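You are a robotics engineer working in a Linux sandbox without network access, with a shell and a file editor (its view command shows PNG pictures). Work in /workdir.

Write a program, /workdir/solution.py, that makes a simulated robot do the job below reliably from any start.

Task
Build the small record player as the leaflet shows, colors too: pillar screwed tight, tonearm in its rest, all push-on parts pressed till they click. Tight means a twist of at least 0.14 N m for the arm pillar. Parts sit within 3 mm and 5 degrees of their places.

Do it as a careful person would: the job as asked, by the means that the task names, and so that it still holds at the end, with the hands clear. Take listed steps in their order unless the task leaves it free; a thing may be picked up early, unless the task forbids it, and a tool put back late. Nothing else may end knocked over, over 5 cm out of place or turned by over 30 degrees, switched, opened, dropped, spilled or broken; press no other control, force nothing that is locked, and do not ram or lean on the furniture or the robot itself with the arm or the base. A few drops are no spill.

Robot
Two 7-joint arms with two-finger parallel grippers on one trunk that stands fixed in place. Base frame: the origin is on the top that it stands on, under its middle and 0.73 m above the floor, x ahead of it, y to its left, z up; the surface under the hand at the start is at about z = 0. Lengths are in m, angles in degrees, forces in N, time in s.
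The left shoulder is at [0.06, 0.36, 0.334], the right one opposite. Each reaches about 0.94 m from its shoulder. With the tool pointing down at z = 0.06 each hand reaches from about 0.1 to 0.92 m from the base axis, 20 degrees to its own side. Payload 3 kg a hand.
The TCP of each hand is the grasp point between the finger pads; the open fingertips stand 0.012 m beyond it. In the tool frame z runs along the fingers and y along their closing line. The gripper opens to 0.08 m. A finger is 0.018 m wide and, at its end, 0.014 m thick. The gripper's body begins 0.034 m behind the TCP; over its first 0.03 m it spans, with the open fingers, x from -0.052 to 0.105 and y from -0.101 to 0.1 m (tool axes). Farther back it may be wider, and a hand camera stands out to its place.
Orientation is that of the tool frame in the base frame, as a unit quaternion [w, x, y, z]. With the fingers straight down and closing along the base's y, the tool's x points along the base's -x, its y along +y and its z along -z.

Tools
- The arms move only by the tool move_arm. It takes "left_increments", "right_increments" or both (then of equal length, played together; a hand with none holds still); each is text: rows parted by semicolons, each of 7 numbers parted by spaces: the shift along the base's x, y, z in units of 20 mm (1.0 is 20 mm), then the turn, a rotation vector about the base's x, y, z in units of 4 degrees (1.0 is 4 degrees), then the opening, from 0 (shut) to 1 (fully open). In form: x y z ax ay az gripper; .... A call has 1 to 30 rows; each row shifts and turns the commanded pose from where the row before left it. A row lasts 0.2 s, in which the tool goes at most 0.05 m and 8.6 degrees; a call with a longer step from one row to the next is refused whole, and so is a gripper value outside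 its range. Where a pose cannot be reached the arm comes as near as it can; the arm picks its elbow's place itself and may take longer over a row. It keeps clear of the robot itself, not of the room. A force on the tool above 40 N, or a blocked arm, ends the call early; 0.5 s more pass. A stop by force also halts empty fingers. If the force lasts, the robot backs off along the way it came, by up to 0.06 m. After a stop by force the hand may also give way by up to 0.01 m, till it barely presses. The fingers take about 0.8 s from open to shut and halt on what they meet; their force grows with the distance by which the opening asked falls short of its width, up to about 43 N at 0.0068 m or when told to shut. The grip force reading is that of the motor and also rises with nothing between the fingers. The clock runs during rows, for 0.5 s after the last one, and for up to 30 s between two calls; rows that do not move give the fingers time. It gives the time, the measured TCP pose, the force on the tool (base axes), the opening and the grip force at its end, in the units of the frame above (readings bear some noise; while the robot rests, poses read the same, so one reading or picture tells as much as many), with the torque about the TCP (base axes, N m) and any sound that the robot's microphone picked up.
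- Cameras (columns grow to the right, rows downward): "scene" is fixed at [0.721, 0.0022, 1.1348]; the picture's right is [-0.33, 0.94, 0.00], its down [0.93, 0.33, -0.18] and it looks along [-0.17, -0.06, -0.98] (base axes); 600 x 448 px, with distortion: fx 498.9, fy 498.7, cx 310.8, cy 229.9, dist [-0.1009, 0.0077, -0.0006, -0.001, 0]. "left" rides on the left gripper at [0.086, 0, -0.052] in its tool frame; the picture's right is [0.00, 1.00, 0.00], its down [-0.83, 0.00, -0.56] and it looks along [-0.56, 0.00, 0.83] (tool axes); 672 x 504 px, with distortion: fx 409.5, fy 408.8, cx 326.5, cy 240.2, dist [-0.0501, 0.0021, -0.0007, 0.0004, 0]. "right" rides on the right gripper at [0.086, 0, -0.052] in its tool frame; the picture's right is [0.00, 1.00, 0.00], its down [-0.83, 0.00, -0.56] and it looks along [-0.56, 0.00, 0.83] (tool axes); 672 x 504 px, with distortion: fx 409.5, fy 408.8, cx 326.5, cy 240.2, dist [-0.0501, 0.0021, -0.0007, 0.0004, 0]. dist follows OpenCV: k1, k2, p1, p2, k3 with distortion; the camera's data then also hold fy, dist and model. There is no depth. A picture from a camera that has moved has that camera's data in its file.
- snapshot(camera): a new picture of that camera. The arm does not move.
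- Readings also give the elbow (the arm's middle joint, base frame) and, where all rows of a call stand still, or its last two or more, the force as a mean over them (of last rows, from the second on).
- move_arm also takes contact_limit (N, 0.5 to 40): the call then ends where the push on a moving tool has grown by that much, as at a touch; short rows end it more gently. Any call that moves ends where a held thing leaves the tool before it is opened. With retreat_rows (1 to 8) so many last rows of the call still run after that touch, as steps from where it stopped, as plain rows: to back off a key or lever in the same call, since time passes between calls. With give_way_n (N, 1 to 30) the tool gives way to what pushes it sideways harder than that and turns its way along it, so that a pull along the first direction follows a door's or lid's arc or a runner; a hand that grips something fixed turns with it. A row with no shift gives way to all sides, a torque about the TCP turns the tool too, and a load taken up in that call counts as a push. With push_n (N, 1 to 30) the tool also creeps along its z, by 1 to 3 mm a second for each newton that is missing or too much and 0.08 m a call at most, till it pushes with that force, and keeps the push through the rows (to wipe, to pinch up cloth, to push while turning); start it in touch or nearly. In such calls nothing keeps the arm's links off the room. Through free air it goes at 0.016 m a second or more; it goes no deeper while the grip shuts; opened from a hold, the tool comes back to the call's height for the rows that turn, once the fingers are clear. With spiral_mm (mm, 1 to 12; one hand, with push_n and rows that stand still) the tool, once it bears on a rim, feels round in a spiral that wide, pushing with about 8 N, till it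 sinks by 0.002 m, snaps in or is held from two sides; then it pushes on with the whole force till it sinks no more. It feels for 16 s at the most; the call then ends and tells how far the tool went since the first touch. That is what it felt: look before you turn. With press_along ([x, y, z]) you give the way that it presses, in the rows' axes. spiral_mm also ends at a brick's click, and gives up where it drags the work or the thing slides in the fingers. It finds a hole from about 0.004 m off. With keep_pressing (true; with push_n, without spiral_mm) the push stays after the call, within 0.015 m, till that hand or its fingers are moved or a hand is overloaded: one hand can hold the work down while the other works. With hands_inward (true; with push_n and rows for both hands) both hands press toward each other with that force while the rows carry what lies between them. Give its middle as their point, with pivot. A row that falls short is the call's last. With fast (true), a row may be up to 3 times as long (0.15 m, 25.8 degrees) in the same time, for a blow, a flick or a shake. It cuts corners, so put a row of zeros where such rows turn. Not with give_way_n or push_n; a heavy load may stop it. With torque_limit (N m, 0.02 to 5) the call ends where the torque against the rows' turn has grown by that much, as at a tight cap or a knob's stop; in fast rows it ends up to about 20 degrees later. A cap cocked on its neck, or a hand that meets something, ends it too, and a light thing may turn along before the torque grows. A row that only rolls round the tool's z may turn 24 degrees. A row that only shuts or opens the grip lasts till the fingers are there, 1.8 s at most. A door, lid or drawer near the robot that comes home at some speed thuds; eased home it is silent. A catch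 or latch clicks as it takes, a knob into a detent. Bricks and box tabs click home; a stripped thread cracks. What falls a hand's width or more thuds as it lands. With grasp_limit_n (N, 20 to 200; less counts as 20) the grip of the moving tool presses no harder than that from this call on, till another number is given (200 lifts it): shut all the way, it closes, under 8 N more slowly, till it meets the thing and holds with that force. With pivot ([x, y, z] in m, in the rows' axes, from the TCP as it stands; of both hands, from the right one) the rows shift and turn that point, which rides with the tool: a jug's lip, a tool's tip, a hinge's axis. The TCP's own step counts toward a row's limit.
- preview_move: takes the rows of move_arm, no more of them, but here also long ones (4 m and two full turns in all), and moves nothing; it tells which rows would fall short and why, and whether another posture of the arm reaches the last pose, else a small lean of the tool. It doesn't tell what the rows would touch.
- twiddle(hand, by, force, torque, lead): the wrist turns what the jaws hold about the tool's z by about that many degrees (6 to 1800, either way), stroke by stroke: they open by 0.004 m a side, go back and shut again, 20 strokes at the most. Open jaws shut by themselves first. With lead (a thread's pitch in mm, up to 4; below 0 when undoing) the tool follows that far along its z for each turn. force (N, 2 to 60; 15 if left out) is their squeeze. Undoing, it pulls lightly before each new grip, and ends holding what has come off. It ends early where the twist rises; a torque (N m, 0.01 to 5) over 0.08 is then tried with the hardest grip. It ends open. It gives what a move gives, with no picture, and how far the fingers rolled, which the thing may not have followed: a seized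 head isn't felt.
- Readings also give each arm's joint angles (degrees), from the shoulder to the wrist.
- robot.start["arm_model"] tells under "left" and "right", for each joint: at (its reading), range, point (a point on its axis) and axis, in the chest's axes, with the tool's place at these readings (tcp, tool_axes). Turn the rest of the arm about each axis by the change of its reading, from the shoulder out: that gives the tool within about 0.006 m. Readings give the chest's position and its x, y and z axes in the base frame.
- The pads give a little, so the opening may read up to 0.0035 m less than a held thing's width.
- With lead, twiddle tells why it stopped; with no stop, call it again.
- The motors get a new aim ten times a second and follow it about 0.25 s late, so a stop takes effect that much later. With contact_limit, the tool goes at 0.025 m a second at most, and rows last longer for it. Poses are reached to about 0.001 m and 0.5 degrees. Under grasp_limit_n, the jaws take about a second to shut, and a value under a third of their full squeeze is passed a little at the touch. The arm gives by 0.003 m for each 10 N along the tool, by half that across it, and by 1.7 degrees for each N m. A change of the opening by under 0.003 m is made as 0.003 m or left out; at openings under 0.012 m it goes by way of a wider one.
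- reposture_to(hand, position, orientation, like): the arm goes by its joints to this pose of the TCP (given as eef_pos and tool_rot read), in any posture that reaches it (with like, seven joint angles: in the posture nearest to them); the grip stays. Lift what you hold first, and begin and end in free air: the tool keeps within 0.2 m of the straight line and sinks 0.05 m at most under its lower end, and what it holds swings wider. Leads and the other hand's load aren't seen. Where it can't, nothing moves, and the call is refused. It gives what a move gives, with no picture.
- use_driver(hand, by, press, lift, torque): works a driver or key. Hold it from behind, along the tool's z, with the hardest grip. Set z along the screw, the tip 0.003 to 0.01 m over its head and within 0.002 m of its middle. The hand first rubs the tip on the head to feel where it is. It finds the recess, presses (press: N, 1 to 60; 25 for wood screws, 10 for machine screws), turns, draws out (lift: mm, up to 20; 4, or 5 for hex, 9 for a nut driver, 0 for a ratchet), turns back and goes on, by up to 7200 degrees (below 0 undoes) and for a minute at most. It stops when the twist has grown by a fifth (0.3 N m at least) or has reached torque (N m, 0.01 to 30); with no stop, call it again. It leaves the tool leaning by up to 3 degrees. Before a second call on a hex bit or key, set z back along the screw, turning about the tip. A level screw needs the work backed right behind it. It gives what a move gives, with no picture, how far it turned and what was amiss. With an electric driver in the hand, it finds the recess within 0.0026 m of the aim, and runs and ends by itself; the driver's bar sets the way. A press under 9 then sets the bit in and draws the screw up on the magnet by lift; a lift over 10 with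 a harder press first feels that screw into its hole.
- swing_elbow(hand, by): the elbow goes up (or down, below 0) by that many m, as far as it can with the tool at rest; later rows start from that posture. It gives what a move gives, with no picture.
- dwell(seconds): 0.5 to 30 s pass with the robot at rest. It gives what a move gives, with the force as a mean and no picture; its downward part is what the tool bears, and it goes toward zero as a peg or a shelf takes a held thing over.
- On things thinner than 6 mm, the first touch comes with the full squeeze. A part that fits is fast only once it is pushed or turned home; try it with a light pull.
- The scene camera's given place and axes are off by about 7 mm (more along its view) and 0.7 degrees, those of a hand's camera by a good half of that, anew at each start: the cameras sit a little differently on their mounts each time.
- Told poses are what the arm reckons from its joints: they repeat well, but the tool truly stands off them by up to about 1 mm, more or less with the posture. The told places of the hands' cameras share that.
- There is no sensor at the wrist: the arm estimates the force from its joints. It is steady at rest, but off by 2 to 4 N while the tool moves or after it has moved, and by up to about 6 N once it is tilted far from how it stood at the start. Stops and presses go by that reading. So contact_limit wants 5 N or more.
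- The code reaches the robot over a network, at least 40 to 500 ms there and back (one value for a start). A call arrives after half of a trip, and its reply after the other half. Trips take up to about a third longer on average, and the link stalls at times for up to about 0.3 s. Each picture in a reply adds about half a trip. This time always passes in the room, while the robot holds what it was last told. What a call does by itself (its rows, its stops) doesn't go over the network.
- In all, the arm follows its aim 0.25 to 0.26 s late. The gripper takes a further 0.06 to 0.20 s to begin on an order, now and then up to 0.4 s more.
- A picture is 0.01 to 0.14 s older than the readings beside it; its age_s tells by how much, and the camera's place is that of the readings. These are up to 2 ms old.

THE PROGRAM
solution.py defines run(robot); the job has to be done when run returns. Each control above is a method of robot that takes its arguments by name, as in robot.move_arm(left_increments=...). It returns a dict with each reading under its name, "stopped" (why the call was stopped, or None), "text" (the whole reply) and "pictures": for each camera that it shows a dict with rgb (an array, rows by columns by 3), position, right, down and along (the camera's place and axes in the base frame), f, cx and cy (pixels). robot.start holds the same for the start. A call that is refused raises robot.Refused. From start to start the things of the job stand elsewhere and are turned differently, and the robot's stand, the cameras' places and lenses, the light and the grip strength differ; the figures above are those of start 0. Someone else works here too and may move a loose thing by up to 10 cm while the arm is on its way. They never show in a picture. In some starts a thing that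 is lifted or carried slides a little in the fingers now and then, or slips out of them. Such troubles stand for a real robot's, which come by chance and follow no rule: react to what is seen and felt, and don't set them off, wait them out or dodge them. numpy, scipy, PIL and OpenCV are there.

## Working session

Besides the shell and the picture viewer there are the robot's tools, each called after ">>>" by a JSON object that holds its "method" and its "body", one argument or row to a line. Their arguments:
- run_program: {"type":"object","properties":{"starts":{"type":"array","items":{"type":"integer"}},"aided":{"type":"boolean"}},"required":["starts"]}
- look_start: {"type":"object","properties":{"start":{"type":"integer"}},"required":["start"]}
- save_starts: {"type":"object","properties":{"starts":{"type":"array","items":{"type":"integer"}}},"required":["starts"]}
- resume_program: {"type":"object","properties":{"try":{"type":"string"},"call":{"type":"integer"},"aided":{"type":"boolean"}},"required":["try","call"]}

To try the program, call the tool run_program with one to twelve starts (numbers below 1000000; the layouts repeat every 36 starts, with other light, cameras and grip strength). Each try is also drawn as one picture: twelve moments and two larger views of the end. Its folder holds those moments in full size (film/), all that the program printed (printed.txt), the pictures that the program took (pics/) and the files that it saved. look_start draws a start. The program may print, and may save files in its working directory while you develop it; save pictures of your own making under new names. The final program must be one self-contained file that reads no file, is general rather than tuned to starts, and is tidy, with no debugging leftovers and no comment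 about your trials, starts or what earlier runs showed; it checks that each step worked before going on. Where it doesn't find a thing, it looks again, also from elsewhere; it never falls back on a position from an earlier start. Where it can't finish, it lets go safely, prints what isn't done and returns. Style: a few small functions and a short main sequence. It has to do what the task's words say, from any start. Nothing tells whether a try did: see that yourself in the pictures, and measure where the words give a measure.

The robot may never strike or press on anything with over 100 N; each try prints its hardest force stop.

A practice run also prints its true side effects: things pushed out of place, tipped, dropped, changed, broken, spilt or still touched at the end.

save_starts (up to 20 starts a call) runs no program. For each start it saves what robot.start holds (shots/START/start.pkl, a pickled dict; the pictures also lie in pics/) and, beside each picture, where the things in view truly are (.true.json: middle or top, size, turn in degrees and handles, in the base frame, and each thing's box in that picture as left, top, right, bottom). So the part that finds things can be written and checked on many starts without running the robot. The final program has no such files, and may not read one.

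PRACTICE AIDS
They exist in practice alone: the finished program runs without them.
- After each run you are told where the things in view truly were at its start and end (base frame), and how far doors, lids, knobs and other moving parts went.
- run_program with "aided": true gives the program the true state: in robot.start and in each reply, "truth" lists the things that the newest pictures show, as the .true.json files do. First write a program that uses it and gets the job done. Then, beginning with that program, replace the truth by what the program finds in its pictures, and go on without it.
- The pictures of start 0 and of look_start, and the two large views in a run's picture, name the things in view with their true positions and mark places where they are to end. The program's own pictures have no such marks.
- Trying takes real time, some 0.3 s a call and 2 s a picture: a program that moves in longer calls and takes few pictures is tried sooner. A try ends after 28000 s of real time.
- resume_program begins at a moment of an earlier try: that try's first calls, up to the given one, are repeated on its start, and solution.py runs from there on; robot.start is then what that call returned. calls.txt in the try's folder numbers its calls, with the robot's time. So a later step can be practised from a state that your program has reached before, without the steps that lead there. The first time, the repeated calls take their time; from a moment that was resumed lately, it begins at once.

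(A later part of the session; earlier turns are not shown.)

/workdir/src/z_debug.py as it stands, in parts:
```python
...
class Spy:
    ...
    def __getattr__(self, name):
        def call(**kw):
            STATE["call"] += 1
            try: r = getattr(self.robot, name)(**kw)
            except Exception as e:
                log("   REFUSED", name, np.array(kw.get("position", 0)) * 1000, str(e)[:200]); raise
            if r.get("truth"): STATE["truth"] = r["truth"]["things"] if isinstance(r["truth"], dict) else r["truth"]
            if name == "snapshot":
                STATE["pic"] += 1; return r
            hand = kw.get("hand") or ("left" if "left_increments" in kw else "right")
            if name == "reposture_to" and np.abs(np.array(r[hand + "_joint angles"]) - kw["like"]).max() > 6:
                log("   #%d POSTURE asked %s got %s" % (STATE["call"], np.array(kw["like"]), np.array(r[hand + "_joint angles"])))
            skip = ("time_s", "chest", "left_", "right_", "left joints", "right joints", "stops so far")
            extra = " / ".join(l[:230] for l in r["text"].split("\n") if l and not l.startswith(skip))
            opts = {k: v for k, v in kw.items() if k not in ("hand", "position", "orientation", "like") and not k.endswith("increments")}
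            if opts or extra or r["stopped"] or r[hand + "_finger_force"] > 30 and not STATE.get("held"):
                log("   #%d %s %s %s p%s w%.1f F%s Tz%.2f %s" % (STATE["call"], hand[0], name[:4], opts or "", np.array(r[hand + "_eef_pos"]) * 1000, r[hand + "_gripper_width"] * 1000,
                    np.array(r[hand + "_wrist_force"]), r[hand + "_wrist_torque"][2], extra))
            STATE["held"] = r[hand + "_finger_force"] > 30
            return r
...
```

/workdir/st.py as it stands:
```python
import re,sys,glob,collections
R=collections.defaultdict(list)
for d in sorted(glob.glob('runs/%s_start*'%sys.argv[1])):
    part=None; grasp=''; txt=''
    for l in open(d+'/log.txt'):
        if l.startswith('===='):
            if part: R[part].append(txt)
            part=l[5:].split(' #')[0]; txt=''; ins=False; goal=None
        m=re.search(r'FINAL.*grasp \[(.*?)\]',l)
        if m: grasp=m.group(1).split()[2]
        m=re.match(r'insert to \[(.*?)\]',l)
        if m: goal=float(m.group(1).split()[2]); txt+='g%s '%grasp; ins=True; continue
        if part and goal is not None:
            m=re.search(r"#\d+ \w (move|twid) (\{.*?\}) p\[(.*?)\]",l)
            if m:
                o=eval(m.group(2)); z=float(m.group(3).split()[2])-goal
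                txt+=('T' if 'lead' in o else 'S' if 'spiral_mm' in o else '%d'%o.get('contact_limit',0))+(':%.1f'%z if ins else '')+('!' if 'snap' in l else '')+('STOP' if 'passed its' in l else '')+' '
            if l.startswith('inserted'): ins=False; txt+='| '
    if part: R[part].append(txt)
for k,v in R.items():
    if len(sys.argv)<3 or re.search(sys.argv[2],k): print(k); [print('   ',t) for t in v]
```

```bash
cd /workdir && sed -i 's/- kw\["like"\]).max() > 6/- kw["like"]).max() > 20/' src/z_debug.py && sed -i 's/grep -v -E "^tour"/grep -v -E "^tour|POSTURE|^fitted_pl"/' lg && python st.py 016 "knob|grille|rest" | tr -s ' \n' ' ' | sed 's/7:[-0-9.]* //g; s/S:[-0-9.]* //g' | fold -w 230; echo; W=180 ./lg 016_start156 "speaker" | grep -v "^seen\|^slide" | head -48
```

```text
arm rest g54.9 16:-0.1! | g54.9 16:0.0! | g54.9 16:1.6! | g54.9 16:0.5 26:-1.0! | g54.9 16:0.0! | g62.4 16:0.0! | g54.9 16:-0.3! | g54.9 16:1.7 26:0.2! | g54.9 16:1.2 26:-0.1! | g54.9 16:-0.7! | orange knob g24.4 16:0.8 26:0.0 35:
-4.6!STOP | g16.9 16:-0.2! | g16.9 16:0.8 26:-0.4! | g16.9 16:-0.5! | g16.9 16:1.2 26:-0.3! | g16.9 16:-0.9! | g16.9 16:-0.1 26:-1.5! | g18.4 16:0.7 26:-0.4! | g16.9 16:0.6 26:-0.6! | g19.9 16:0.9 26:-0.2! | white knob g18.4 16:0.
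8 26:-0.3! | g16.9 16:1.3 26:1.3 35:-0.7! | g19.9 16:1.3 26:0.1! | g16.9 16:0.2! | g16.9 16:1.1 26:-0.4! | g16.9 16:0.7 26:-2.4! | g16.9 16:-0.5! | g16.9 16:-0.3! | g18.4 16:0.7 26:-0.6! | g16.9 16:-0.8! | grille g16.9 16:0.4 26:-
0.6! | g16.9 16:1.2! | g16.9 16:0.6 26:-0.6! | g16.9 16:0.6 26:-1.0! | g16.9 16:1.4 26:0.0! | g16.9 16:1.0 26:-1.4! | g16.9 16:0.1 26:-1.7! | g16.9 16:1.2 26:-0.2! | g16.9 16:0.3 26:-1.0! | g16.9 16:1.8 26:0.4! | 
==== speaker #784 wall 2353
locate fit 0.76 [532.9 -49.9 86.6] t62 y43 TRUE d[-162.1 502.4 -79.6] t0 y8.0
plan_for right step lean 29>36 room 22,22 worth 6.5 grasp [0.2 0.1 29.6] goal [446.8 -249.7 8.6] t0 y47
 #800 r move {'cl': 9} p[554.8 -34.9 100.] w64.7 F[-1.2 0.7 -0.5] Tz-0.12 
PRINT Trying again: the fingers did not get the speaker
locate fit 0.74 [532.5 -49.8 86.2] t62 y44 TRUE d[-161.6 502.1 -79.2] t0 y8.0
plan_for right step lean 21>42 room 22,22 worth 6.2 grasp [-0. -0. 29.4] goal [446.8 -249.7 8.6] t0 y86
 #817 r move {'cl': 9} p[553.4 -34.9 100.1] w64.9 F[0.3 0.2 -0.2] Tz-0.07 
PRINT Trying again: the fingers did not get the speaker
locate fit 0.76 [530.9 -48.3 86.3] t62 y45 TRUE d[-159.9 500.5 -79.3] t0 y8.0
plan_for left step lean 10>54 room 22,6 worth 6.0 grasp [-4.4 -0.3 28.9] goal [596.3 350.4 9.] t0 y86
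 #837 l move {'cl': 9} p[549.2 -34.5 103.6] w64.8 F[2. 0.3 0.4] Tz0.16 
PRINT Trying again: the fingers did not get the speaker
survey #880 plinth [512.7 -2.6 44.6] t0 y-1 missing [] weak ['speaker 0.81'] (20s)
locate fit 0.77 [536.9 -93.5 86.1] t62 y-49 TRUE d[-163.7 561.5 -79.1] t0 y8.0
plan_for right step lean 15>48 room 22,12 worth 6.6 grasp [-2.2 -0.2 29.2] goal [596.9 -349.6 8.8] t0 y-96
 #895 r move {'cl': 9} p[552. -113.7 101.2] w65.0 F[-1.4 -0.1 -0.2] Tz-0.24 
PRINT Trying again: the fingers did not get the speaker
locate fit 0.77 [538.1 -93.6 86.2] t62 y-52 TRUE d[-165. 561.5 -79.2] t0 y8.0
plan_for right step lean 45>18 room 22,22 worth 5.2 grasp [2.9 0.9 31.2] goal [546.9 -349.6 8.7] t0 y-137
 #912 r move {'cl': 9} p[556.1 -116.2 98.] w64.7 F[-0.6 0.6 1.4] Tz-0.22 
PRINT Trying again: the fingers did not get the speaker
locate fit 0.77 [537.6 -93.7 86.6] t62 y-52 TRUE d[-164.5 561.6 -79.6] t0 y8.0
plan_for right step lean 38>24 room 22,22 worth 6.1 grasp [2.8 -0.4 29.9] goal [546.8 -249.6 8.7] t0 y98
 #929 r move {'cl': 9} p[554. -115.8 98.3] w64.9 F[-1.4 1.3 0.4] Tz-0.28 
PRINT Trying again: the fingers did not get the speaker
survey #972 plinth [512.7 -2.6 44.8] t0 y-1 missing [] weak [] (18s)
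locate fit 1.17 [380.3 459.4 -0.3] t0 y2 TRUE d[-0.3 -0.4 0.6] t0 y8.0
plan_for left step lean 48>48 room 6,12 worth 6.6 grasp [1.5 -1.6 29.2] goal [546.3 350.4 9.] t0 y-12
 #985 l move {'cl': 9} p[382. 457.4 28.4] w62.7 F[1.8 0.3 2.] Tz0.23 
 #993 l move {'cl': 7} p[547.2 348.2 38.] w48.5 F[0.9 0.3 -0.7] Tz0.37 
locate fit 1.45 [546.4 350.6 8.4] t0 y-10 TRUE d[-0.4 0.4 0.9] t0 y-3.0
plan_for left FINAL lean 0>0 room 22,2 worth 3.8 grasp [0. 0. 29.4] goal [474.1 122.9 30.8] t0 y-166
 #1010 l move {'cl': 9} p[546.7 350.1 37.5] w64.5 F[1.1 -0.8 0.4] Tz-0.02 
refit 1 [-0.2 -0.3 0.][0. -0. -0.1]
insert to [473.7 122.3 60.]
 #1018 l move {'cl': 7} p[473.5 122.1 59.8] w49.1 F[1.8 -0.7 -0.9] Tz0.10 
inserted: off [-0.2 -0.2 -0.2] clicks 0 False
refit 4 [0.2 -0. -0.][-0. -0. 0.]
seat_error fit 1.45 [0.5 0.3 -0.3][0. -0. 0.8] TRUE d[-0.1 0.5 0.4] t0 y-158.0
```

```bash
cd /workdir && wc -l src/* && cat mk
```

```text
  123 src/a_geometry.py
   75 src/b_kit.py
  179 src/c_vision.py
   46 src/d_terrain.py
  175 src/e_arm.py
  213 src/f_search.py
  128 src/g_bench.py
  148 src/h_plan.py
  246 src/i_skills.py
   94 src/z_debug.py
 1427 total
#!/bin/bash
cd /workdir
if [ "$1" = final ]; then cat src/[a-y]_*.py > solution.py; else cat src/[a-z]_*.py $1 > solution.py; fi
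python -m pyflakes solution.py 2>/dev/null | head; python -c "import ast;ast.parse(open('solution.py').read())" && wc -l solution.py
```

```bash
cd /workdir && cat src/i_skills*
```

```text
# ---------------------------------------------------------------- handling a part

def look_around(bench, part, arm):
    """Close pictures of the part from all sides, with the other arm's help if this one does not get there."""
    place, views = np.r_[apply(part.pose, part.shape.middle)[:2], apply(part.pose, part.shape.corners)[:, 2].max() + 45], []
    for arm in (arm, bench.other(arm)):
        views += bench.use(arm).tour(place, bench.terrain()) if len(views) < 3 else []
    return views


def locate(bench, part, setbacks):
    """Takes the part's pose from close pictures, and searches them all over if it is not where it was."""
    views = look_around(bench, part, bench.arms[int(part.centre[1] < 0)])
    part.fit, part.pose = examine(part, part.centre, views, bench.things(part), bench.floor(part), part.pose)
    if part.fit < max(0.68, (0.72 if "black" in part.shape.colours else 0.9) - 0.03 * setbacks):
        part.pose = None
        bench.search([part], views, 0.95, {})
        raise Trouble("the %s is not where it was" % part.name)


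def seen_in_hand(part, held, view):
    """The part's pose in the tool's frame, as the hand's camera shows it."""
    pose = refine(part.shape, view.tool @ held, [view], (), (3, 0.1, 3, 0.1, 8, 2), (12, 8, 5, 3, 2, 1.5), axes=view.tool[:3, :3])
    pose = inv(view.tool) @ pose
    return pose @ spin(z=-turn_of(inv(held) @ pose)[2] * part.round)


def slide(part, seen, view):
    """By how many mm the part has moved across the line of sight since it was seen so in the hand."""
    before, now = (apply(pose, part.shape.corners) - MOUNT[:3, 3] for pose in (seen, seen_in_hand(part, seen, view)))
    return (norm(unit(now) - unit(before), axis=1) * norm(before, axis=1)).mean()


def pick(bench, part, plan):
    """Grips the part, and returns its pose in the tool's frame."""
    arm, tool = bench.use(plan.arm), part.pose @ plan.grasp.tool
    before = tool @ shift(z=-min(20, 60 * abs(tool[2, 1])))
    arm.grip = plan.opening
    arm.travel(before, bench.terrain(), 35)
    view, things = arm.look(), bench.things(part)
    if view.shows(apply(part.pose, part.shape.corners), things).mean() > 0.5 and merit(part, part.pose, [view], things) < 0.3:
        raise Trouble("the %s has moved" % part.name)
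    arm.move(shift(z=8) @ before, before, tool, wait=1, pace=4, contact_limit=9)
    if arm.off(tool) > 4:
        raise Trouble("the hand met something on its way to the %s" % part.name)
    arm.move(grip=0, wait=1)
    if abs(arm.opening + 1 - plan.grasp.width) > 3:
        raise Trouble("the fingers did not get the %s" % part.name)
    miss = inv(arm.tool) @ tool
    return shift(y=-miss[1, 3]) @ miss @ inv(plan.grasp.tool)


def hover(bench, arm, tool):
    """Carries what the hand holds to a little above the goal and all that is under it."""
    terrain, load = bench.terrain(), apply(tool, arm.load)
    arm.travel(tool, terrain, max(0, (terrain.levels[cells(load)][:, 2] - load[:, 2]).max()) + 12)


def gap(arm, tool):
    return arm.tool[2, 3] - tool[2, 3]


def lower(arm, tool, feel=np.inf):
    """Comes straight down on the goal until it is there or touches; feels for the way in if it touches so far too early."""
    arm.move(shift(z=gap(arm, tool)) @ tool, wait=1)
    arm.move(tool, pace=2.5, wait=1, contact_limit=7)
    if gap(arm, tool) > feel:
        arm.move(wait=10, push_n=10, spiral_mm=4, press_along=[0, 0, -1])


def press(arm, tool, needs_click):
    """Presses harder and harder, until the tool is down or the part has clicked."""
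    for force in (16, 26, 35):
        if not arm.clicks and gap(arm, tool) > (-2 if needs_click else 2):
            arm.move(shift(z=-gap(arm, tool) - force / 3 - 2) @ arm.tool, pace=0.8, contact_limit=force)


def screw_tight(arm):
    for _ in range(4):
        arm.read(arm.robot.twiddle(hand=arm.name, by=1800, force=15, torque=0.22, lead=2.5))
        if "rose to the torque" in arm.reply["text"]:
            return True
    return False


def insert(arm, part, tool):
    """Feels the held part into its seat, and presses or screws it home."""
    screwed = part.name == "arm pillar"
    lower(arm, tool, 11 if screwed else 3.5)
    if not screwed and gap(arm, tool) < 8:
        press(arm, tool, part.pressed)
    if gap(arm, tool) > (11.5 if screwed else 4) and not arm.clicks:
        raise Trouble("the %s did not go onto its seat" % part.name)
    part.clicked = screwed and screw_tight(arm)


def release(arm, opening):
    arm.move(grip=opening, wait=1)
    arm.load = arm.load[:0]
    arm.move(shift(z=35) @ arm.tool, pace=10)


def deliver(bench, part, plan, held):
    """Takes the held part to the goal of the plan; returns its pose there."""
    arm, goal = plan.arm, plan.goal
    seen = seen_in_hand(part, held, arm.look())
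    hover(bench, arm, goal @ inv(held))
    view = arm.look()
    if arm.opening < plan.grasp.width - 6 or slide(part, seen, view) > (2.5 if plan.host else 6):
        raise Trouble("the %s slid in the fingers" % part.name)
    if plan.host:
        place = inv(bench.poses[plan.host]) @ goal
        bench.refit(plan.host, [view], [(part.shape, view.tool @ held)])
        goal = bench.poses[plan.host] @ place
    if plan.host is PLINTH:
        insert(arm, part, goal @ inv(held))
    else:
        lower(arm, goal @ inv(held), 5 if plan.host else np.inf)
    return goal


def carry(bench, part, plan):
    """Moves the part as planned; puts it back if that goes wrong while it is still in the hand."""
    arm, held, pose = plan.arm, pick(bench, part, plan), part.pose
    arm.load, arm.clicks, part.pose, part.clicked = apply(held, part.shape.corners), 0, None, False
    try:
        part.pose = deliver(bench, part, plan, held)
    except Trouble:
        arm.move(wait=3)
        if arm.opening > max(2, plan.grasp.width - 8):
            hover(bench, arm, pose @ inv(held))
            lower(arm, pose @ inv(held))
            release(arm, plan.grasp.width + 7)
            part.pose = pose
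        raise
    release(arm, plan.grasp.width + 7)
    part.clicked |= arm.clicks > 0


def seat_error(bench, part, arm):
    """The part's pose from its seat, as close pictures show it."""
    views = look_around(bench, part, arm)
    bench.refit(PLINTH, views, [(part.shape, part.pose)], part)
    things, seat = bench.things(part), bench.poses[PLINTH] @ part.seat
    poses = [refine(part.shape, shift(z=rise) @ seat, views, things, (0.5, 0.5, 2, 1, 1, 3)) for rise in range(0, 16, 3)]
    part.fit, part.pose = max(((merit(part, pose, views, things), pose) for pose in poses), key=first)
    if part.fit < 0.55:
        raise Trouble("the %s is not on its seat" % part.name)
    return inv(seat) @ part.pose


def urge(bench, part, plan):
    """Screws the pillar on further, or presses on the top of any other part with the fingertips."""
    arm, seat, screwed = plan.arm, bench.poses[PLINTH] @ part.seat, part.name == "arm pillar"
    height = plan.grasp.tool[2, 3] if screwed else max(part.top, part.waist[2]) + 12
    tool = shift(*part.pose[:3, 3] + UP * height) @ frame(turn=turn_of(plan.goal @ plan.grasp.tool))
    arm.grip, arm.clicks = plan.grasp.width + 9 if screwed else 9 if part.name == "arm rest" else 2.5 * part.bores[1], 0
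    bench.use(arm).travel(tool, bench.terrain(), 20)
    lower(arm, tool)
    if screwed:
        part.clicked = screw_tight(arm)
    else:
        press(arm, shift(z=seat[2, 3] - part.pose[2, 3]) @ tool, part.pressed)
        part.clicked |= arm.clicks > 0
    arm.move(shift(z=35) @ arm.tool, pace=10)


def settle(bench, part, plan):
    """Makes sure that the part is home."""
    for urged in range(3):
        error = seat_error(bench, part, plan.arm)
        home = norm(error[:3, 3]) < 2.3 and norm(turn_of(error)[:2 if part.round else 3]) < 4
        if home and (part.clicked or urged == 2 or not part.pressed):
            part.built, part.pose = True, bench.poses[PLINTH] @ part.seat
            return
        if urged < 2:
            urge(bench, part, plan)
    raise Trouble("the %s does not go home" % part.name)


def make_room(bench, part):
    """Moves a loose part that lies next to this one."""
    others = [other for other in KIT if other is not part and other.pose is not None and not other.built]
    for distance, other in sorted(((norm(other.centre - part.centre) - other.shape.reach, other) for other in others), key=first):
        if distance < 90 and plan_for(bench, other, seating=False):
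            locate(bench, other, 0)
            plan = plan_for(bench, other, 1, seating=False)
            return carry(bench, other, plan) if plan else None
    raise Trouble("there is no way to take the %s" % part.name)


def advance(bench, part, setbacks):
    """Takes the next step towards building the part in."""
    locate(bench, part, setbacks)
    plan = plan_for(bench, part, min(setbacks, 2.5))
    if plan is None:
        return make_room(bench, part)
    if not (part.clicked and plan.host is PLINTH and norm((part.pose - plan.goal)[:3, 3]) < 10):
        carry(bench, part, plan)
    if plan.host is PLINTH:
        settle(bench, part, plan)


def let_go(bench):
    """Sets down what a hand still holds, and lifts the hands off the table."""
    for arm in bench.arms:
        if len(arm.load) and arm.opening > 2:
            lower(arm, shift(z=-apply(arm.tool, arm.load)[:, 2].min()) @ arm.tool)
        if arm.grip == 0 or arm.tool[2, 3] < 100:
            release(arm, max(arm.grip, min(arm.opening + 7, 80)))


def build(bench, part):
    """Builds one part in, with a new look over the table when it is lost or things keep going wrong."""
    setbacks, unchecked = 0, 0
    for _ in range(16):
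        try:
            if part.pose is None or unchecked > 2:
                unchecked = 0
                bench.survey()
            if part.pose is None:
                raise Trouble("the %s is not to be seen" % part.name)
            advance(bench, part, setbacks)
        except Trouble as trouble:
            print("Trying again:", trouble)
            setbacks, unchecked = setbacks + 1, unchecked + 1
            let_go(bench)
        if part.built:
            return
    raise Trouble("the %s could not be built in" % part.name)


def run(robot):
    bench = Bench(robot)
    try:
        bench.first_survey()
        for part in KIT:
            build(bench, part)
        for arm in bench.arms:
            bench.park(arm)
    except (Trouble, robot.Refused) as trouble:
        let_go(bench)
        print("Stopped:", trouble)
        print("Not done:", ", ".join(part.name for part in KIT if not part.built) or "moving the hands aside")
```

```bash
cd /workdir && cat src/a_geometry.py src/b_kit.py src/c_vision.py
```

```text
"""Builds the small record player of the leaflet.  Lengths are in mm, angles in degrees, poses are 4 x 4 frames."""
import collections
import itertools
import re

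import cv2
import numpy as np
from numpy.linalg import inv, norm
from scipy.spatial import ConvexHull
from scipy.spatial.transform import Rotation

cv2.setNumThreads(1)
RANDOM = np.random.default_rng(0)
UP = np.array([0.0, 0.0, 1.0])


# ---------------------------------------------------------------- frames and shapes

def frame(place=(0, 0, 0), turn=(0, 0, 0)):
    result = np.eye(4)
    result[:3, :3] = cv2.Rodrigues(np.radians(np.array(turn, float)))[0]
    result[:3, 3] = place
    return result


def shift(x=0, y=0, z=0):
    return frame((x, y, z))


def spin(x=0, y=0, z=0):
    return frame(turn=(x, y, z))


def turn_of(pose):
    return np.degrees(cv2.Rodrigues(pose[:3, :3])[0].ravel())


def tilt_of(pose):
    return np.degrees(np.arccos(np.clip(pose[2, 2], -1, 1)))


def apply(pose, points):
    return np.asarray(points, float) @ pose[:3, :3].T + pose[:3, 3]


def unit(vectors):
    return vectors / (norm(vectors, axis=-1, keepdims=True) + 1e-12)


def nudged(pose, step, about):
    """The pose shifted by step[:3] and turned by step[3:] about a point, in base axes."""
    return frame(about + step[:3], step[3:]) @ shift(*-about) @ pose


def lathe(colour, *rings, at=np.eye(4)):
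    """A convex round solid from (radius, height) pairs."""
    sides = 4 * int(np.clip(max(r for r, _ in rings) * 0.7, 5, 24))
    angles = np.arange(sides) * 2 * np.pi / sides
    return colour, apply(at, [(r * np.cos(a), r * np.sin(a), z) for r, z in rings for a in angles])


def rod(colour, radius, low, high, at=np.eye(4)):
    return lathe(colour, (radius, low), (radius, high), at=at)


def spot(colour, radius, height, at=np.eye(4)):
    """A disc drawn on a face: the mouth of a hole, or an inlay."""
    return rod(colour, radius, height - 0.05, height + 0.05, at)


def box(colour, xs, ys, zs, at=np.eye(4)):
    return colour, apply(at, list(itertools.product(xs, ys, zs)))


def thinned(points, cell):
    """Indices of about one point in each cube of that size."""
    return np.unique(np.floor(points / cell) * cell, axis=0, return_index=True)[1]


class Shape:
    """A union of coloured convex solids, with samples of its edges and of its skin.

    A solid without a colour ("") is judged by its edges alone, and one with None only hides what is behind it."""

    def __init__(self, *solids, spacing=2.5):
        self.solids, self.planes, edges, skin, colours = solids, [], [], np.zeros((0, 2, 3)), np.array([], str)
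        for colour, corners in solids:
            hull = ConvexHull(corners)
            normals, triangles = hull.equations[:, :3], corners[hull.simplices]
            self.planes.append(np.unique(hull.equations.round(5), axis=0))
            for face, k in np.argwhere(hull.neighbors > np.arange(len(normals))[:, None]):
                one, two = normals[face], normals[hull.neighbors[face, k]]
                a, b = np.delete(triangles[face], k, axis=0)
                if colour is not None and one @ two < 0.99999 and norm(b - a) > 0.3:
                    count = max(1, round(norm(b - a) / spacing))
                    edges += [(a + (b - a) * (i + 0.5) / count, (b - a) / count, one, two) for i in range(count)]
            areas = norm(np.cross(*(triangles[:, 1:] - triangles[:, :1]).transpose(1, 0, 2)), axis=1)
            faces = RANDOM.choice(len(areas), int(hull.area / spacing ** 2) + 1, p=areas / areas.sum())
            spots = np.einsum("nk,nkd->nd", RANDOM.dirichlet((1, 1, 1), len(faces)), triangles[faces])
            bare = (skin[:, 0] @ self.planes[-1][:, :3].T + self.planes[-1][:, 3]).max(1) > 0.3
            skin = np.vstack([skin[bare], np.stack([spots, normals[faces]], 1)])
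            colours = np.r_[colours[bare], [colour or ""] * len(faces)]
        order = RANDOM.permutation(len(skin))
        self.edges, self.skin, self.colours = np.array(edges), skin[order], colours[order]
        self.points = np.vstack([self.edges[:, 0], self.skin[:, 0]])
        self.corners = self.edges[thinned(self.edges[:, 0], spacing * 1.5), 0]
        self.middle = (self.points.min(0) + self.points.max(0)) / 2
        self.reach = norm(self.points - self.middle, axis=1).max()
        self.centres = np.array([corners.mean(0) for _, corners in solids])
        self.radii = np.array([norm(corners - corners.mean(0), axis=1).max() for _, corners in solids])

    def entry(self, starts, rays):
        """How far along its ray each start enters the shape, in lengths of that ray; infinite where it misses."""
        first = np.full(len(starts), np.inf)
        to_centres = self.centres[:, None] - starts
        passing = (to_centres ** 2).sum(2) - (to_centres * unit(rays)).sum(2) ** 2 < self.radii[:, None] ** 2
        for planes, near in zip(self.planes, passing):
            if near.any():
                rate = rays[near] @ planes[:, :3].T + 1e-9
                crossing = -(starts[near] @ planes[:, :3].T + planes[:, 3] + 0.1) / rate
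                enter, leave = np.where(rate < 0, crossing, 0).max(1), np.where(rate > 0, crossing, np.inf).min(1)
                first[near] = np.minimum(first[near], np.where(enter < leave, enter, np.inf))
        return first


# ---------------------------------------------------------------- the kit and the gripper

def pin(radius, low, high, at=np.eye(4)):
    return lathe("steel", (radius, low), (radius, high - 1), (radius - 0.8, high), at=at)


def tine(side):
    return "black", np.array([(x, side * y, z) for x in (-4.8, 4.8) for y, z in ((4.6, 46), (9.5, 46), (9.5, 56), (7.6, 56), (4.6, 52))])


class Part:
    """A part of the kit.  Its frame has z along its axis, up when built in, and its origin at its foot.

    The first solid is the one to search for.  The waist (width, from, to) is where the fingers hold it to build it in,
    and the girths are where they may take it from the side."""

    def __init__(self, name, seat, waist, *solids, bores=(0, 0), lies=(0, 90, 180), pressed=False, girths=None):
        self.name, self.seat, self.bores, self.lies, self.pressed = name, seat, bores, lies, pressed
        self.waist, self.girths = waist, girths or [waist]
        self.top = max(float(corners[:, 2].max()) for _, corners in solids if norm(corners[:, :2].mean(0)) < 1)
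        mouths = [spot("", radius, height) for radius, height in zip(bores, (0, self.top)) if radius]
        self.shape = Shape(*solids, *mouths, spacing=np.clip(max(np.ptp(c, axis=0).max() for _, c in solids) / 16, 1.5, 4))
        self.round = all(norm(corners[:, :2].mean(0)) < 1 for _, corners in solids)
        self.pose, self.fit, self.clicked, self.built = None, 0, False, False

    @property
    def centre(self):
        return apply(self.pose, self.shape.centres[0])


SPINDLE, MOTOR, IDLER, STUD = shift(0, -72), shift(-54, -100.6), shift(-61.55, -72.1), shift(-55, 56)
SOCKET, WELL, SPEED, VOLUME = shift(20, 56), shift(-40, 125), shift(55, 97), shift(55, 143)
PLINTH = Shape(box("teal", (-100, 100), (-170, 170), (-12, 0)), box(None, (-99, 99), (-169, 169), (-36, -12)),
               spot("", 5.25, 0, SOCKET), spot("", 18.5, 0, WELL), pin(3.9, 0, 62, SPINDLE), pin(2.45, 0, 14, MOTOR),
               pin(2.95, 0, 16, IDLER), pin(3.95, 0, 12, STUD), pin(2.95, 0, 13, SPEED), pin(2.95, 0, 13, VOLUME), spacing=3)
BOARD = Shape(box("board", (-170, 199), (-400, 400), (-45, -36)), spacing=10)
JIG = Shape(box("wood", (-20, 20), (-20, 20), (-14, 0)), spot("", 5.7, 0))
LEAFLET = Shape(box("white", (-4, 0), (-212, 212), (0, 303), spin(y=-30)), spacing=10)

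KIT = [
    Part("bearing bush", SPINDLE, (22, 0, 22), rod("white", 11, 0, 22), bores=(4.1, 4.1), lies=(0, 90)),
    Part("motor pulley", MOTOR, (14, 0, 18), rod("brass", 7, 0, 18), bores=(3, 0), pressed=True),
    Part("idler wheel", IDLER, (42, 1, 8.5), rod("red", 21.1, 1, 8.3), rod("steel", 15.8, 0, 9), bores=(3.1, 3.1), lies=(0,)),
    Part("idler cap", IDLER @ shift(z=9), (16, 0, 10), rod("yellow", 8, 0, 10), bores=(3.3, 0), pressed=True),
    Part("platter", SPINDLE @ shift(z=4), (38.5, 23, 43), rod("black", 85, 21, 22.5), rod("", 87.6, 0, 21.5),
         lathe("", (18.6, 22), (18.6, 42.5), (17.2, 44.2)), spot("steel", 17, 44.2), bores=(0, 4.1), lies=(0,)),
    Part("record weight", SPINDLE @ shift(z=48), (46, 0, 18), rod("brass", 23, 0, 18), bores=(4.1, 4.1), lies=(0, 90)),
    Part("arm rest", SOCKET @ shift(z=-12), (19, 38, 56), rod("black", 7.9, 12, 46), lathe("black", (4, 0), (4.9, 1), (4.9, 12)),
         tine(1), tine(-1), lies=(0, 90), pressed=True, girths=[(16, 14, 45), (9.8, 1, 12)]),
    Part("arm pillar", STUD, (26, 0, 30), rod("black", 12.9, 0, 30), pin(2.45, 30, 55.3), bores=(4.6, 0), lies=(0, 90),
         pressed=True, girths=[(26, 0, 30), (4.9, 31, 55)]),
    Part("tonearm", STUD @ shift(z=30), (20, 0, 16), box("red", (102, 128), (-7.5, 7.5), (0, 13)), rod("steel", 10, 0, 16),
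         rod("steel", 3.9, 9, 102, shift(z=8) @ spin(y=90)), box("steel", (-42.5, -7), (-6, 6), (0, 6)), pin(2.9, 6, 21, shift(-32)),
         bores=(2.7, 2.7), lies=(0,)),
    Part("counterweight", STUD @ shift(-32, 0, 36), (18.5, 0, 13), rod("steel", 9.2, 0, 13), bores=(3.3, 3.3), lies=(0, 90)),
    Part("pivot cap", STUD @ shift(z=46), (16, 0, 13), rod("blue", 7.9, 0, 13), bores=(3, 0), pressed=True),
    Part("speaker", WELL @ shift(z=-14), (50, 14, 26), rod("", 25, 14, 25.5), rod("", 17.8, 0, 14), spot("black", 22.9, 25.5),
         lies=(0, 62, 180)),
    Part("orange knob", VOLUME, (24, 0, 20), rod("orange", 11.7, 0, 20), bores=(3.3, 0), pressed=True),
    Part("white knob", SPEED, (24, 0, 20), rod("white", 11.7, 0, 20), bores=(3.3, 0), pressed=True),
    Part("grille", WELL, (58, 0, 18), rod("cream", 29, 0, 18), spot("", 22.85, 18), spot("", 3.15, 18), spot("", 25.5, 0), pressed=True),
]

MOUNT = frame((86.4, 0, -52)) @ spin(y=-34.2) @ spin(z=90)
FINGER = Shape(box("", (-9.4, 9.4), (0, 14), (-6, 9.5)), box("", (-7, 7), (0, 14), (9.5, 12)),
               ("", np.array([(x, y, z) for x in (-10, 10) for y, z in ((8, -6), (14, -6), (18, -34), (27, -34))], float)), spacing=3)
HAND = Shape(("", np.array([(x * wide, y, z) for x in (-1, 1) for y in (-102, 102) for wide, z in ((21, -34), (28, -100))], float)),
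             box("", (-53, -20), (-19, 19), (-90, -47)), box("", (20, 85), (-14, 14), (-90, -60)),
             box("", (-15, 15), (-15, 15), (-32, -2), MOUNT), rod("", 48, -170, -103), box("", (-25, 25), (0, 95), (-150, -108)))


def fingers(tool, opening):
    return [(FINGER, tool @ spin(z=side) @ shift(y=opening / 2)) for side in (0, 180)]


# ---------------------------------------------------------------- pictures

# Each material from shade to glare, as log(red / green), log(blue / green) and log brightness against the board,
# and how much it spreads about that line.
PALETTE = {
    "board": (0.025, [(0.18, -0.27, -2.4), (0.18, -0.22, -1), (0.16, -0.18, 0), (0.13, -0.15, 0.3)]),
    "wood": (0.04, [(0.25, -0.5, -1.5), (0.22, -0.41, 0.1), (0.1, -0.3, 0.4), (0.06, -0.22, 0.48)]),
    "mat": (0.035, [(-0.3, -0.16, -1.6), (-0.31, -0.11, -0.1), (-0.19, -0.08, 0.15)]),
    "teal": (0.04, [(-0.38, -0.12, -1.6), (-0.38, -0.04, 0.2), (-0.2, 0, 0.55), (-0.08, 0, 0.6)]),
    "black": (0.045, [(0.07, -0.12, -2.6), (0.08, -0.05, -1.2), (0.01, 0, -0.9), (0, 0, -0.4)]),
    "white": (0.035, [(0.06, -0.12, -0.7), (0.03, -0.07, 0), (0, 0, 0.7)]),
    "cream": (0.033, [(0.06, -0.18, -0.8), (0.025, -0.13, -0.1), (0, -0.11, 0.5), (0, -0.03, 0.62)]),
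    "steel": (0.04, [(0.08, -0.12, -1.6), (0.01, -0.02, -0.7), (0, 0, 0.7)]),
    "yellow": (0.08, [(0.25, -1.25, -1.8), (0.12, -1.1, -0.1), (0.02, -0.75, 0.33), (-0.01, -0.2, 0.52)]),
    "brass": (0.08, [(0.38, -1.0, -1.8), (0.22, -0.75, -0.3), (0.15, -0.62, 0.2), (0, -0.3, 0.45), (0, 0, 0.6)]),
    "orange": (0.09, [(0.68, -1.0, -2), (0.63, -0.85, -0.1), (0.35, -0.45, 0.25)]),
    "red": (0.11, [(1.15, -0.15, -2.2), (0.9, -0.15, -0.6), (0.6, -0.1, 0), (0.3, -0.03, 0.35)]),
    "blue": (0.08, [(-0.12, 0.28, -2), (-0.36, 0.48, -0.25), (-0.12, 0.27, 0.3)]),
}
NAMES, GROUNDS = list(PALETTE), 4
TONES = np.arange(-0.7, 1.5, 0.02), np.arange(-1.6, 0.7, 0.02), np.arange(-3, 1, 0.2)


def palette_table():
    """For each tone, how well it stands for each material rather than for any other."""
    likeness = []
    for spread, line in PALETTE.values():
        stops = np.vstack([np.linspace(a, b, 8) for a, b in zip(line, line[1:])])
        bells = [np.exp(-0.5 * ((tones - stops[:, k, None]) / width) ** 2) for k, (tones, width) in enumerate(zip(TONES, (spread, spread, 0.2)))]
        likeness.append(np.max([np.einsum("i,j,k", *bell).astype(np.float32) for bell in zip(*bells)], 0) * 0.04 / spread)
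    likeness = np.stack(likeness, -1)
    return likeness / (likeness[..., :GROUNDS].sum(-1) + likeness[..., GROUNDS:].max(-1) + 0.003)[..., None]


MATERIALS = palette_table()


def sample(image, pixels):
    flat = pixels.reshape(-1, 2).astype(np.float32)
    rows = np.vstack([flat, np.zeros((1000 - len(flat) % 1000, 2), np.float32)]).reshape(-1, 1000, 2)
    values = cv2.remap(image, rows, None, cv2.INTER_LINEAR)
    return values.reshape(-1, *image.shape[2:])[:len(flat)].reshape(pixels.shape[:-1] + image.shape[2:])


class View:
    """One picture of a hand's camera, with its edge and colour maps."""

    def __init__(self, picture, lens, opening):
        self.lens, self.opening, self.picture = lens, opening, picture
        self.told = np.eye(4)
        self.told[:3, :3] = Rotation.from_matrix(np.transpose([picture[k] for k in ("right", "down", "along")])).as_matrix()
        self.told[:3, 3] = np.array(picture["position"]) * 1000
        self.tool = self.told @ inv(MOUNT)
        self.size = np.array(picture["rgb"].shape[1::-1])
        rgb = cv2.GaussianBlur(picture["rgb"].astype(np.float32), (0, 0), 0.8)
        self.tones = np.log(rgb + 4) @ np.float32([[1, 0, 1 / 3], [-1, -1, 1 / 3], [0, 1, 1 / 3]])
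        root = np.log(rgb + 40)
        mixed = root - 0.6 * root.mean(2, keepdims=True)
        across, down = (cv2.Scharr(mixed, -1, *order) / 32 for order in ((1, 0), (0, 1)))
        self.edges = np.dstack([(across ** 2 + down ** 2).sum(2), (across ** 2 - down ** 2).sum(2),
                                2 * (across * down).sum(2)])
        self.grain = 3 * float(np.median(self.edges[..., 0])) + 0.006 ** 2
        self.fingers = [(shape, pose, self.frame_of(apply(pose, shape.corners))) for shape, pose in fingers(self.tool, opening)]

    def frame_of(self, points):
        pixels = self.project(points)
        return pixels.min(0) - 25, pixels.max(0) + 25

    @property
    def camera(self):
        return self.told @ self.lens.error

    def project(self, points):
        """Pixels of points; those out of the picture get a place far outside it."""
        local = apply(inv(self.camera), points)
        x, y = (np.clip(local[..., k] / np.maximum(local[..., 2], 1), -1.5, 1.5) for k in (0, 1))
        k1, k2, p1, p2, k3 = self.picture["dist"]
        r2 = x * x + y * y
        scale = 1 + r2 * (k1 + r2 * (k2 + r2 * k3))
        return np.stack([self.picture["cx"] + self.picture["f"] * (x * scale + 2 * p1 * x * y + p2 * (r2 + 2 * x * x)),
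                         self.picture["cy"] + self.picture["fy"] * (y * scale + 2 * p2 * x * y + p1 * (r2 + 2 * y * y))], -1)

    def drift(self, point, steps):
        """How far in the picture these steps move what is near the point."""
        return (self.project(point + steps) - self.project(point))[:, None]

    def materials(self, tones, which):
        index = [np.clip(np.rint((tones[..., k] - self.lens.cast[k] - axis[0]) / (axis[1] - axis[0])).astype(int), 0, len(axis) - 1)
                 for k, axis in enumerate(TONES)]
        return MATERIALS[(*index, which)]

    def along(self, edges, normal):
        """How purely (-1 to 1) and how strongly samples of the edge map run square to these normals."""
        nx, ny = normal[..., 0], normal[..., 1]
        aligned = edges[..., 1] * (nx * nx - ny * ny) + edges[..., 2] * 2 * nx * ny
        return aligned / (edges[..., 0] + self.grain), np.sqrt(np.maximum(aligned, 0))

    def tones_at(self, points):
        return sample(self.tones, self.project(points))

    def shows(self, points, things):
        """Which points are in the picture, and not behind a finger or one of the (shape, pose) things."""
        pixels = self.project(points)
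        seen = ((pixels > 4) & (pixels < self.size - 5)).all(-1)
        near = [(shape, pose) for shape, pose, (low, high) in self.fingers if ((pixels > low) & (pixels < high)).all(-1).any()]
        for shape, pose in [*things, *near]:
            local = apply(inv(pose), np.vstack([points[seen], self.camera[:3, 3]]))
            seen[seen] = shape.entry(local[:-1], local[-1] - local[:-1]) > 1
        return seen


class Outline:
    """The edges of a shape that a view shows."""

    def __init__(self, shape, pose, view, things):
        point, along, one, two = shape.edges.transpose(1, 0, 2)
        sight = unit(apply(inv(pose), view.camera[:3, 3]) - point)
        first, second = (sight * one).sum(1), (sight * two).sum(1)
        drawn = np.where((one * two).sum(1) < 0.8, np.maximum(first, second) > 0, first * second < 0)
        points, along = apply(pose, point[drawn]), along[drawn] @ pose[:3, :3].T
        seen = view.shows(points, [(shape, pose), *things])
        self.view, self.points = view, points[seen]
        self.pixels, ahead = view.project(np.stack([self.points, self.points + along[seen]]))
        self.tangent = ahead - self.pixels
        self.weight = np.minimum(norm(self.tangent, axis=1), 8) * np.where((first * second < 0)[drawn][seen], 1, 0.6)
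        self.normal = unit(self.tangent[:, ::-1] * (1, -1))

    def slopes(self, about, axes=np.eye(3)):
        """Pixels moved across each edge for a mm of shift or a degree of turn of the shape about a point."""
        gain = ((self.view.project(self.points[:, None] + np.eye(3) * 0.1) - self.pixels[:, None]) * self.normal[:, None]).sum(2) * 10
        return np.hstack([gain @ axes, np.radians(np.cross(self.points - about, gain)) @ axes])

    def misses(self, window):
        """How far the nearest clear edge of the picture lies from each sample, and how much that counts."""
        offsets = np.arange(-int(2.5 * window) - 1, int(2.5 * window) + 1.1, 0.5)
        line = self.pixels[:, None] + offsets[:, None] * self.normal[:, None]
        edges = sum(sample(self.view.edges, line + k * self.tangent[:, None]) for k in (-0.33, 0, 0.33)) / 3
        match, strength = self.view.along(edges, self.normal[:, None])
        before, peak, after = strength[:, :-2], strength[:, 1:-1], strength[:, 2:]
        merit = (peak >= before) * (peak > after) * np.maximum(match[:, 1:-1], 0) * peak ** 0.3
        rows, best = np.arange(len(peak)), (merit * np.exp(-0.5 * (offsets[1:-1] / window) ** 2)).argmax(1)
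        a, b, c = before[rows, best], peak[rows, best], after[rows, best]
        miss = offsets[best + 1] + np.clip(0.25 * (a - c) / (a - 2 * b + c - 1e-9), -0.3, 0.3)
        clear = (merit[rows, best] > 0) * match[rows, best + 1] ** 2
        return miss, self.weight / 8 * clear / (1 + (miss / window) ** 2) ** 2


class Lens:
    """What is learned about one hand's camera: the error of its mounting and its colour cast."""

    def __init__(self):
        self.error, self.cast = np.eye(4), np.array([0, 0, 4.95])


def refine(shape, pose, views, things, loose, windows=(3, 2, 1.5, 1.2), lenses=(), axes=np.eye(3)):
    """The pose that lays the shape's edges on those of the pictures; loose is how far it may be off, per axis.

    Each picture's told place may be a little off, and so may the mountings of the given lenses."""
    loose = np.r_[loose, [0.35] * 3 * len(views), [3, 3, 5, 0.5, 0.5, 0.5] * len(lenses)]
    total, first_lens = np.zeros(len(loose)), 6 + 3 * len(views)
    for window in windows:
        system, pull, about = np.diag(loose ** -2), -total / loose ** 2, apply(pose, shape.middle)
        for k, view in enumerate(views):
            own = slice(6 + 3 * k, 9 + 3 * k)
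            outline = Outline(shape, shift(*axes @ total[own]) @ pose, view, things)
            (miss, weight), slopes = outline.misses(window), np.zeros((len(outline.points), len(loose)))
            slopes[:, :6] = outline.slopes(about, axes)
            slopes[:, own] = slopes[:, :3]
            if lenses:
                start = first_lens + 6 * lenses.index(view.lens)
                slopes[:, start:start + 6] = -outline.slopes(view.camera[:3, 3], view.camera[:3, :3])
            system, pull = system + 4 * slopes.T @ (slopes * weight[:, None]), pull + 4 * slopes.T @ (weight * miss)
        step = np.linalg.solve(system, pull)
        pose, total = nudged(pose, np.r_[axes @ step[:3], axes @ step[3:6]], about), total + step
        for lens, change in zip(lenses, step[first_lens:].reshape(-1, 2, 3)):
            lens.error = lens.error @ frame(*change)
    return pose
```

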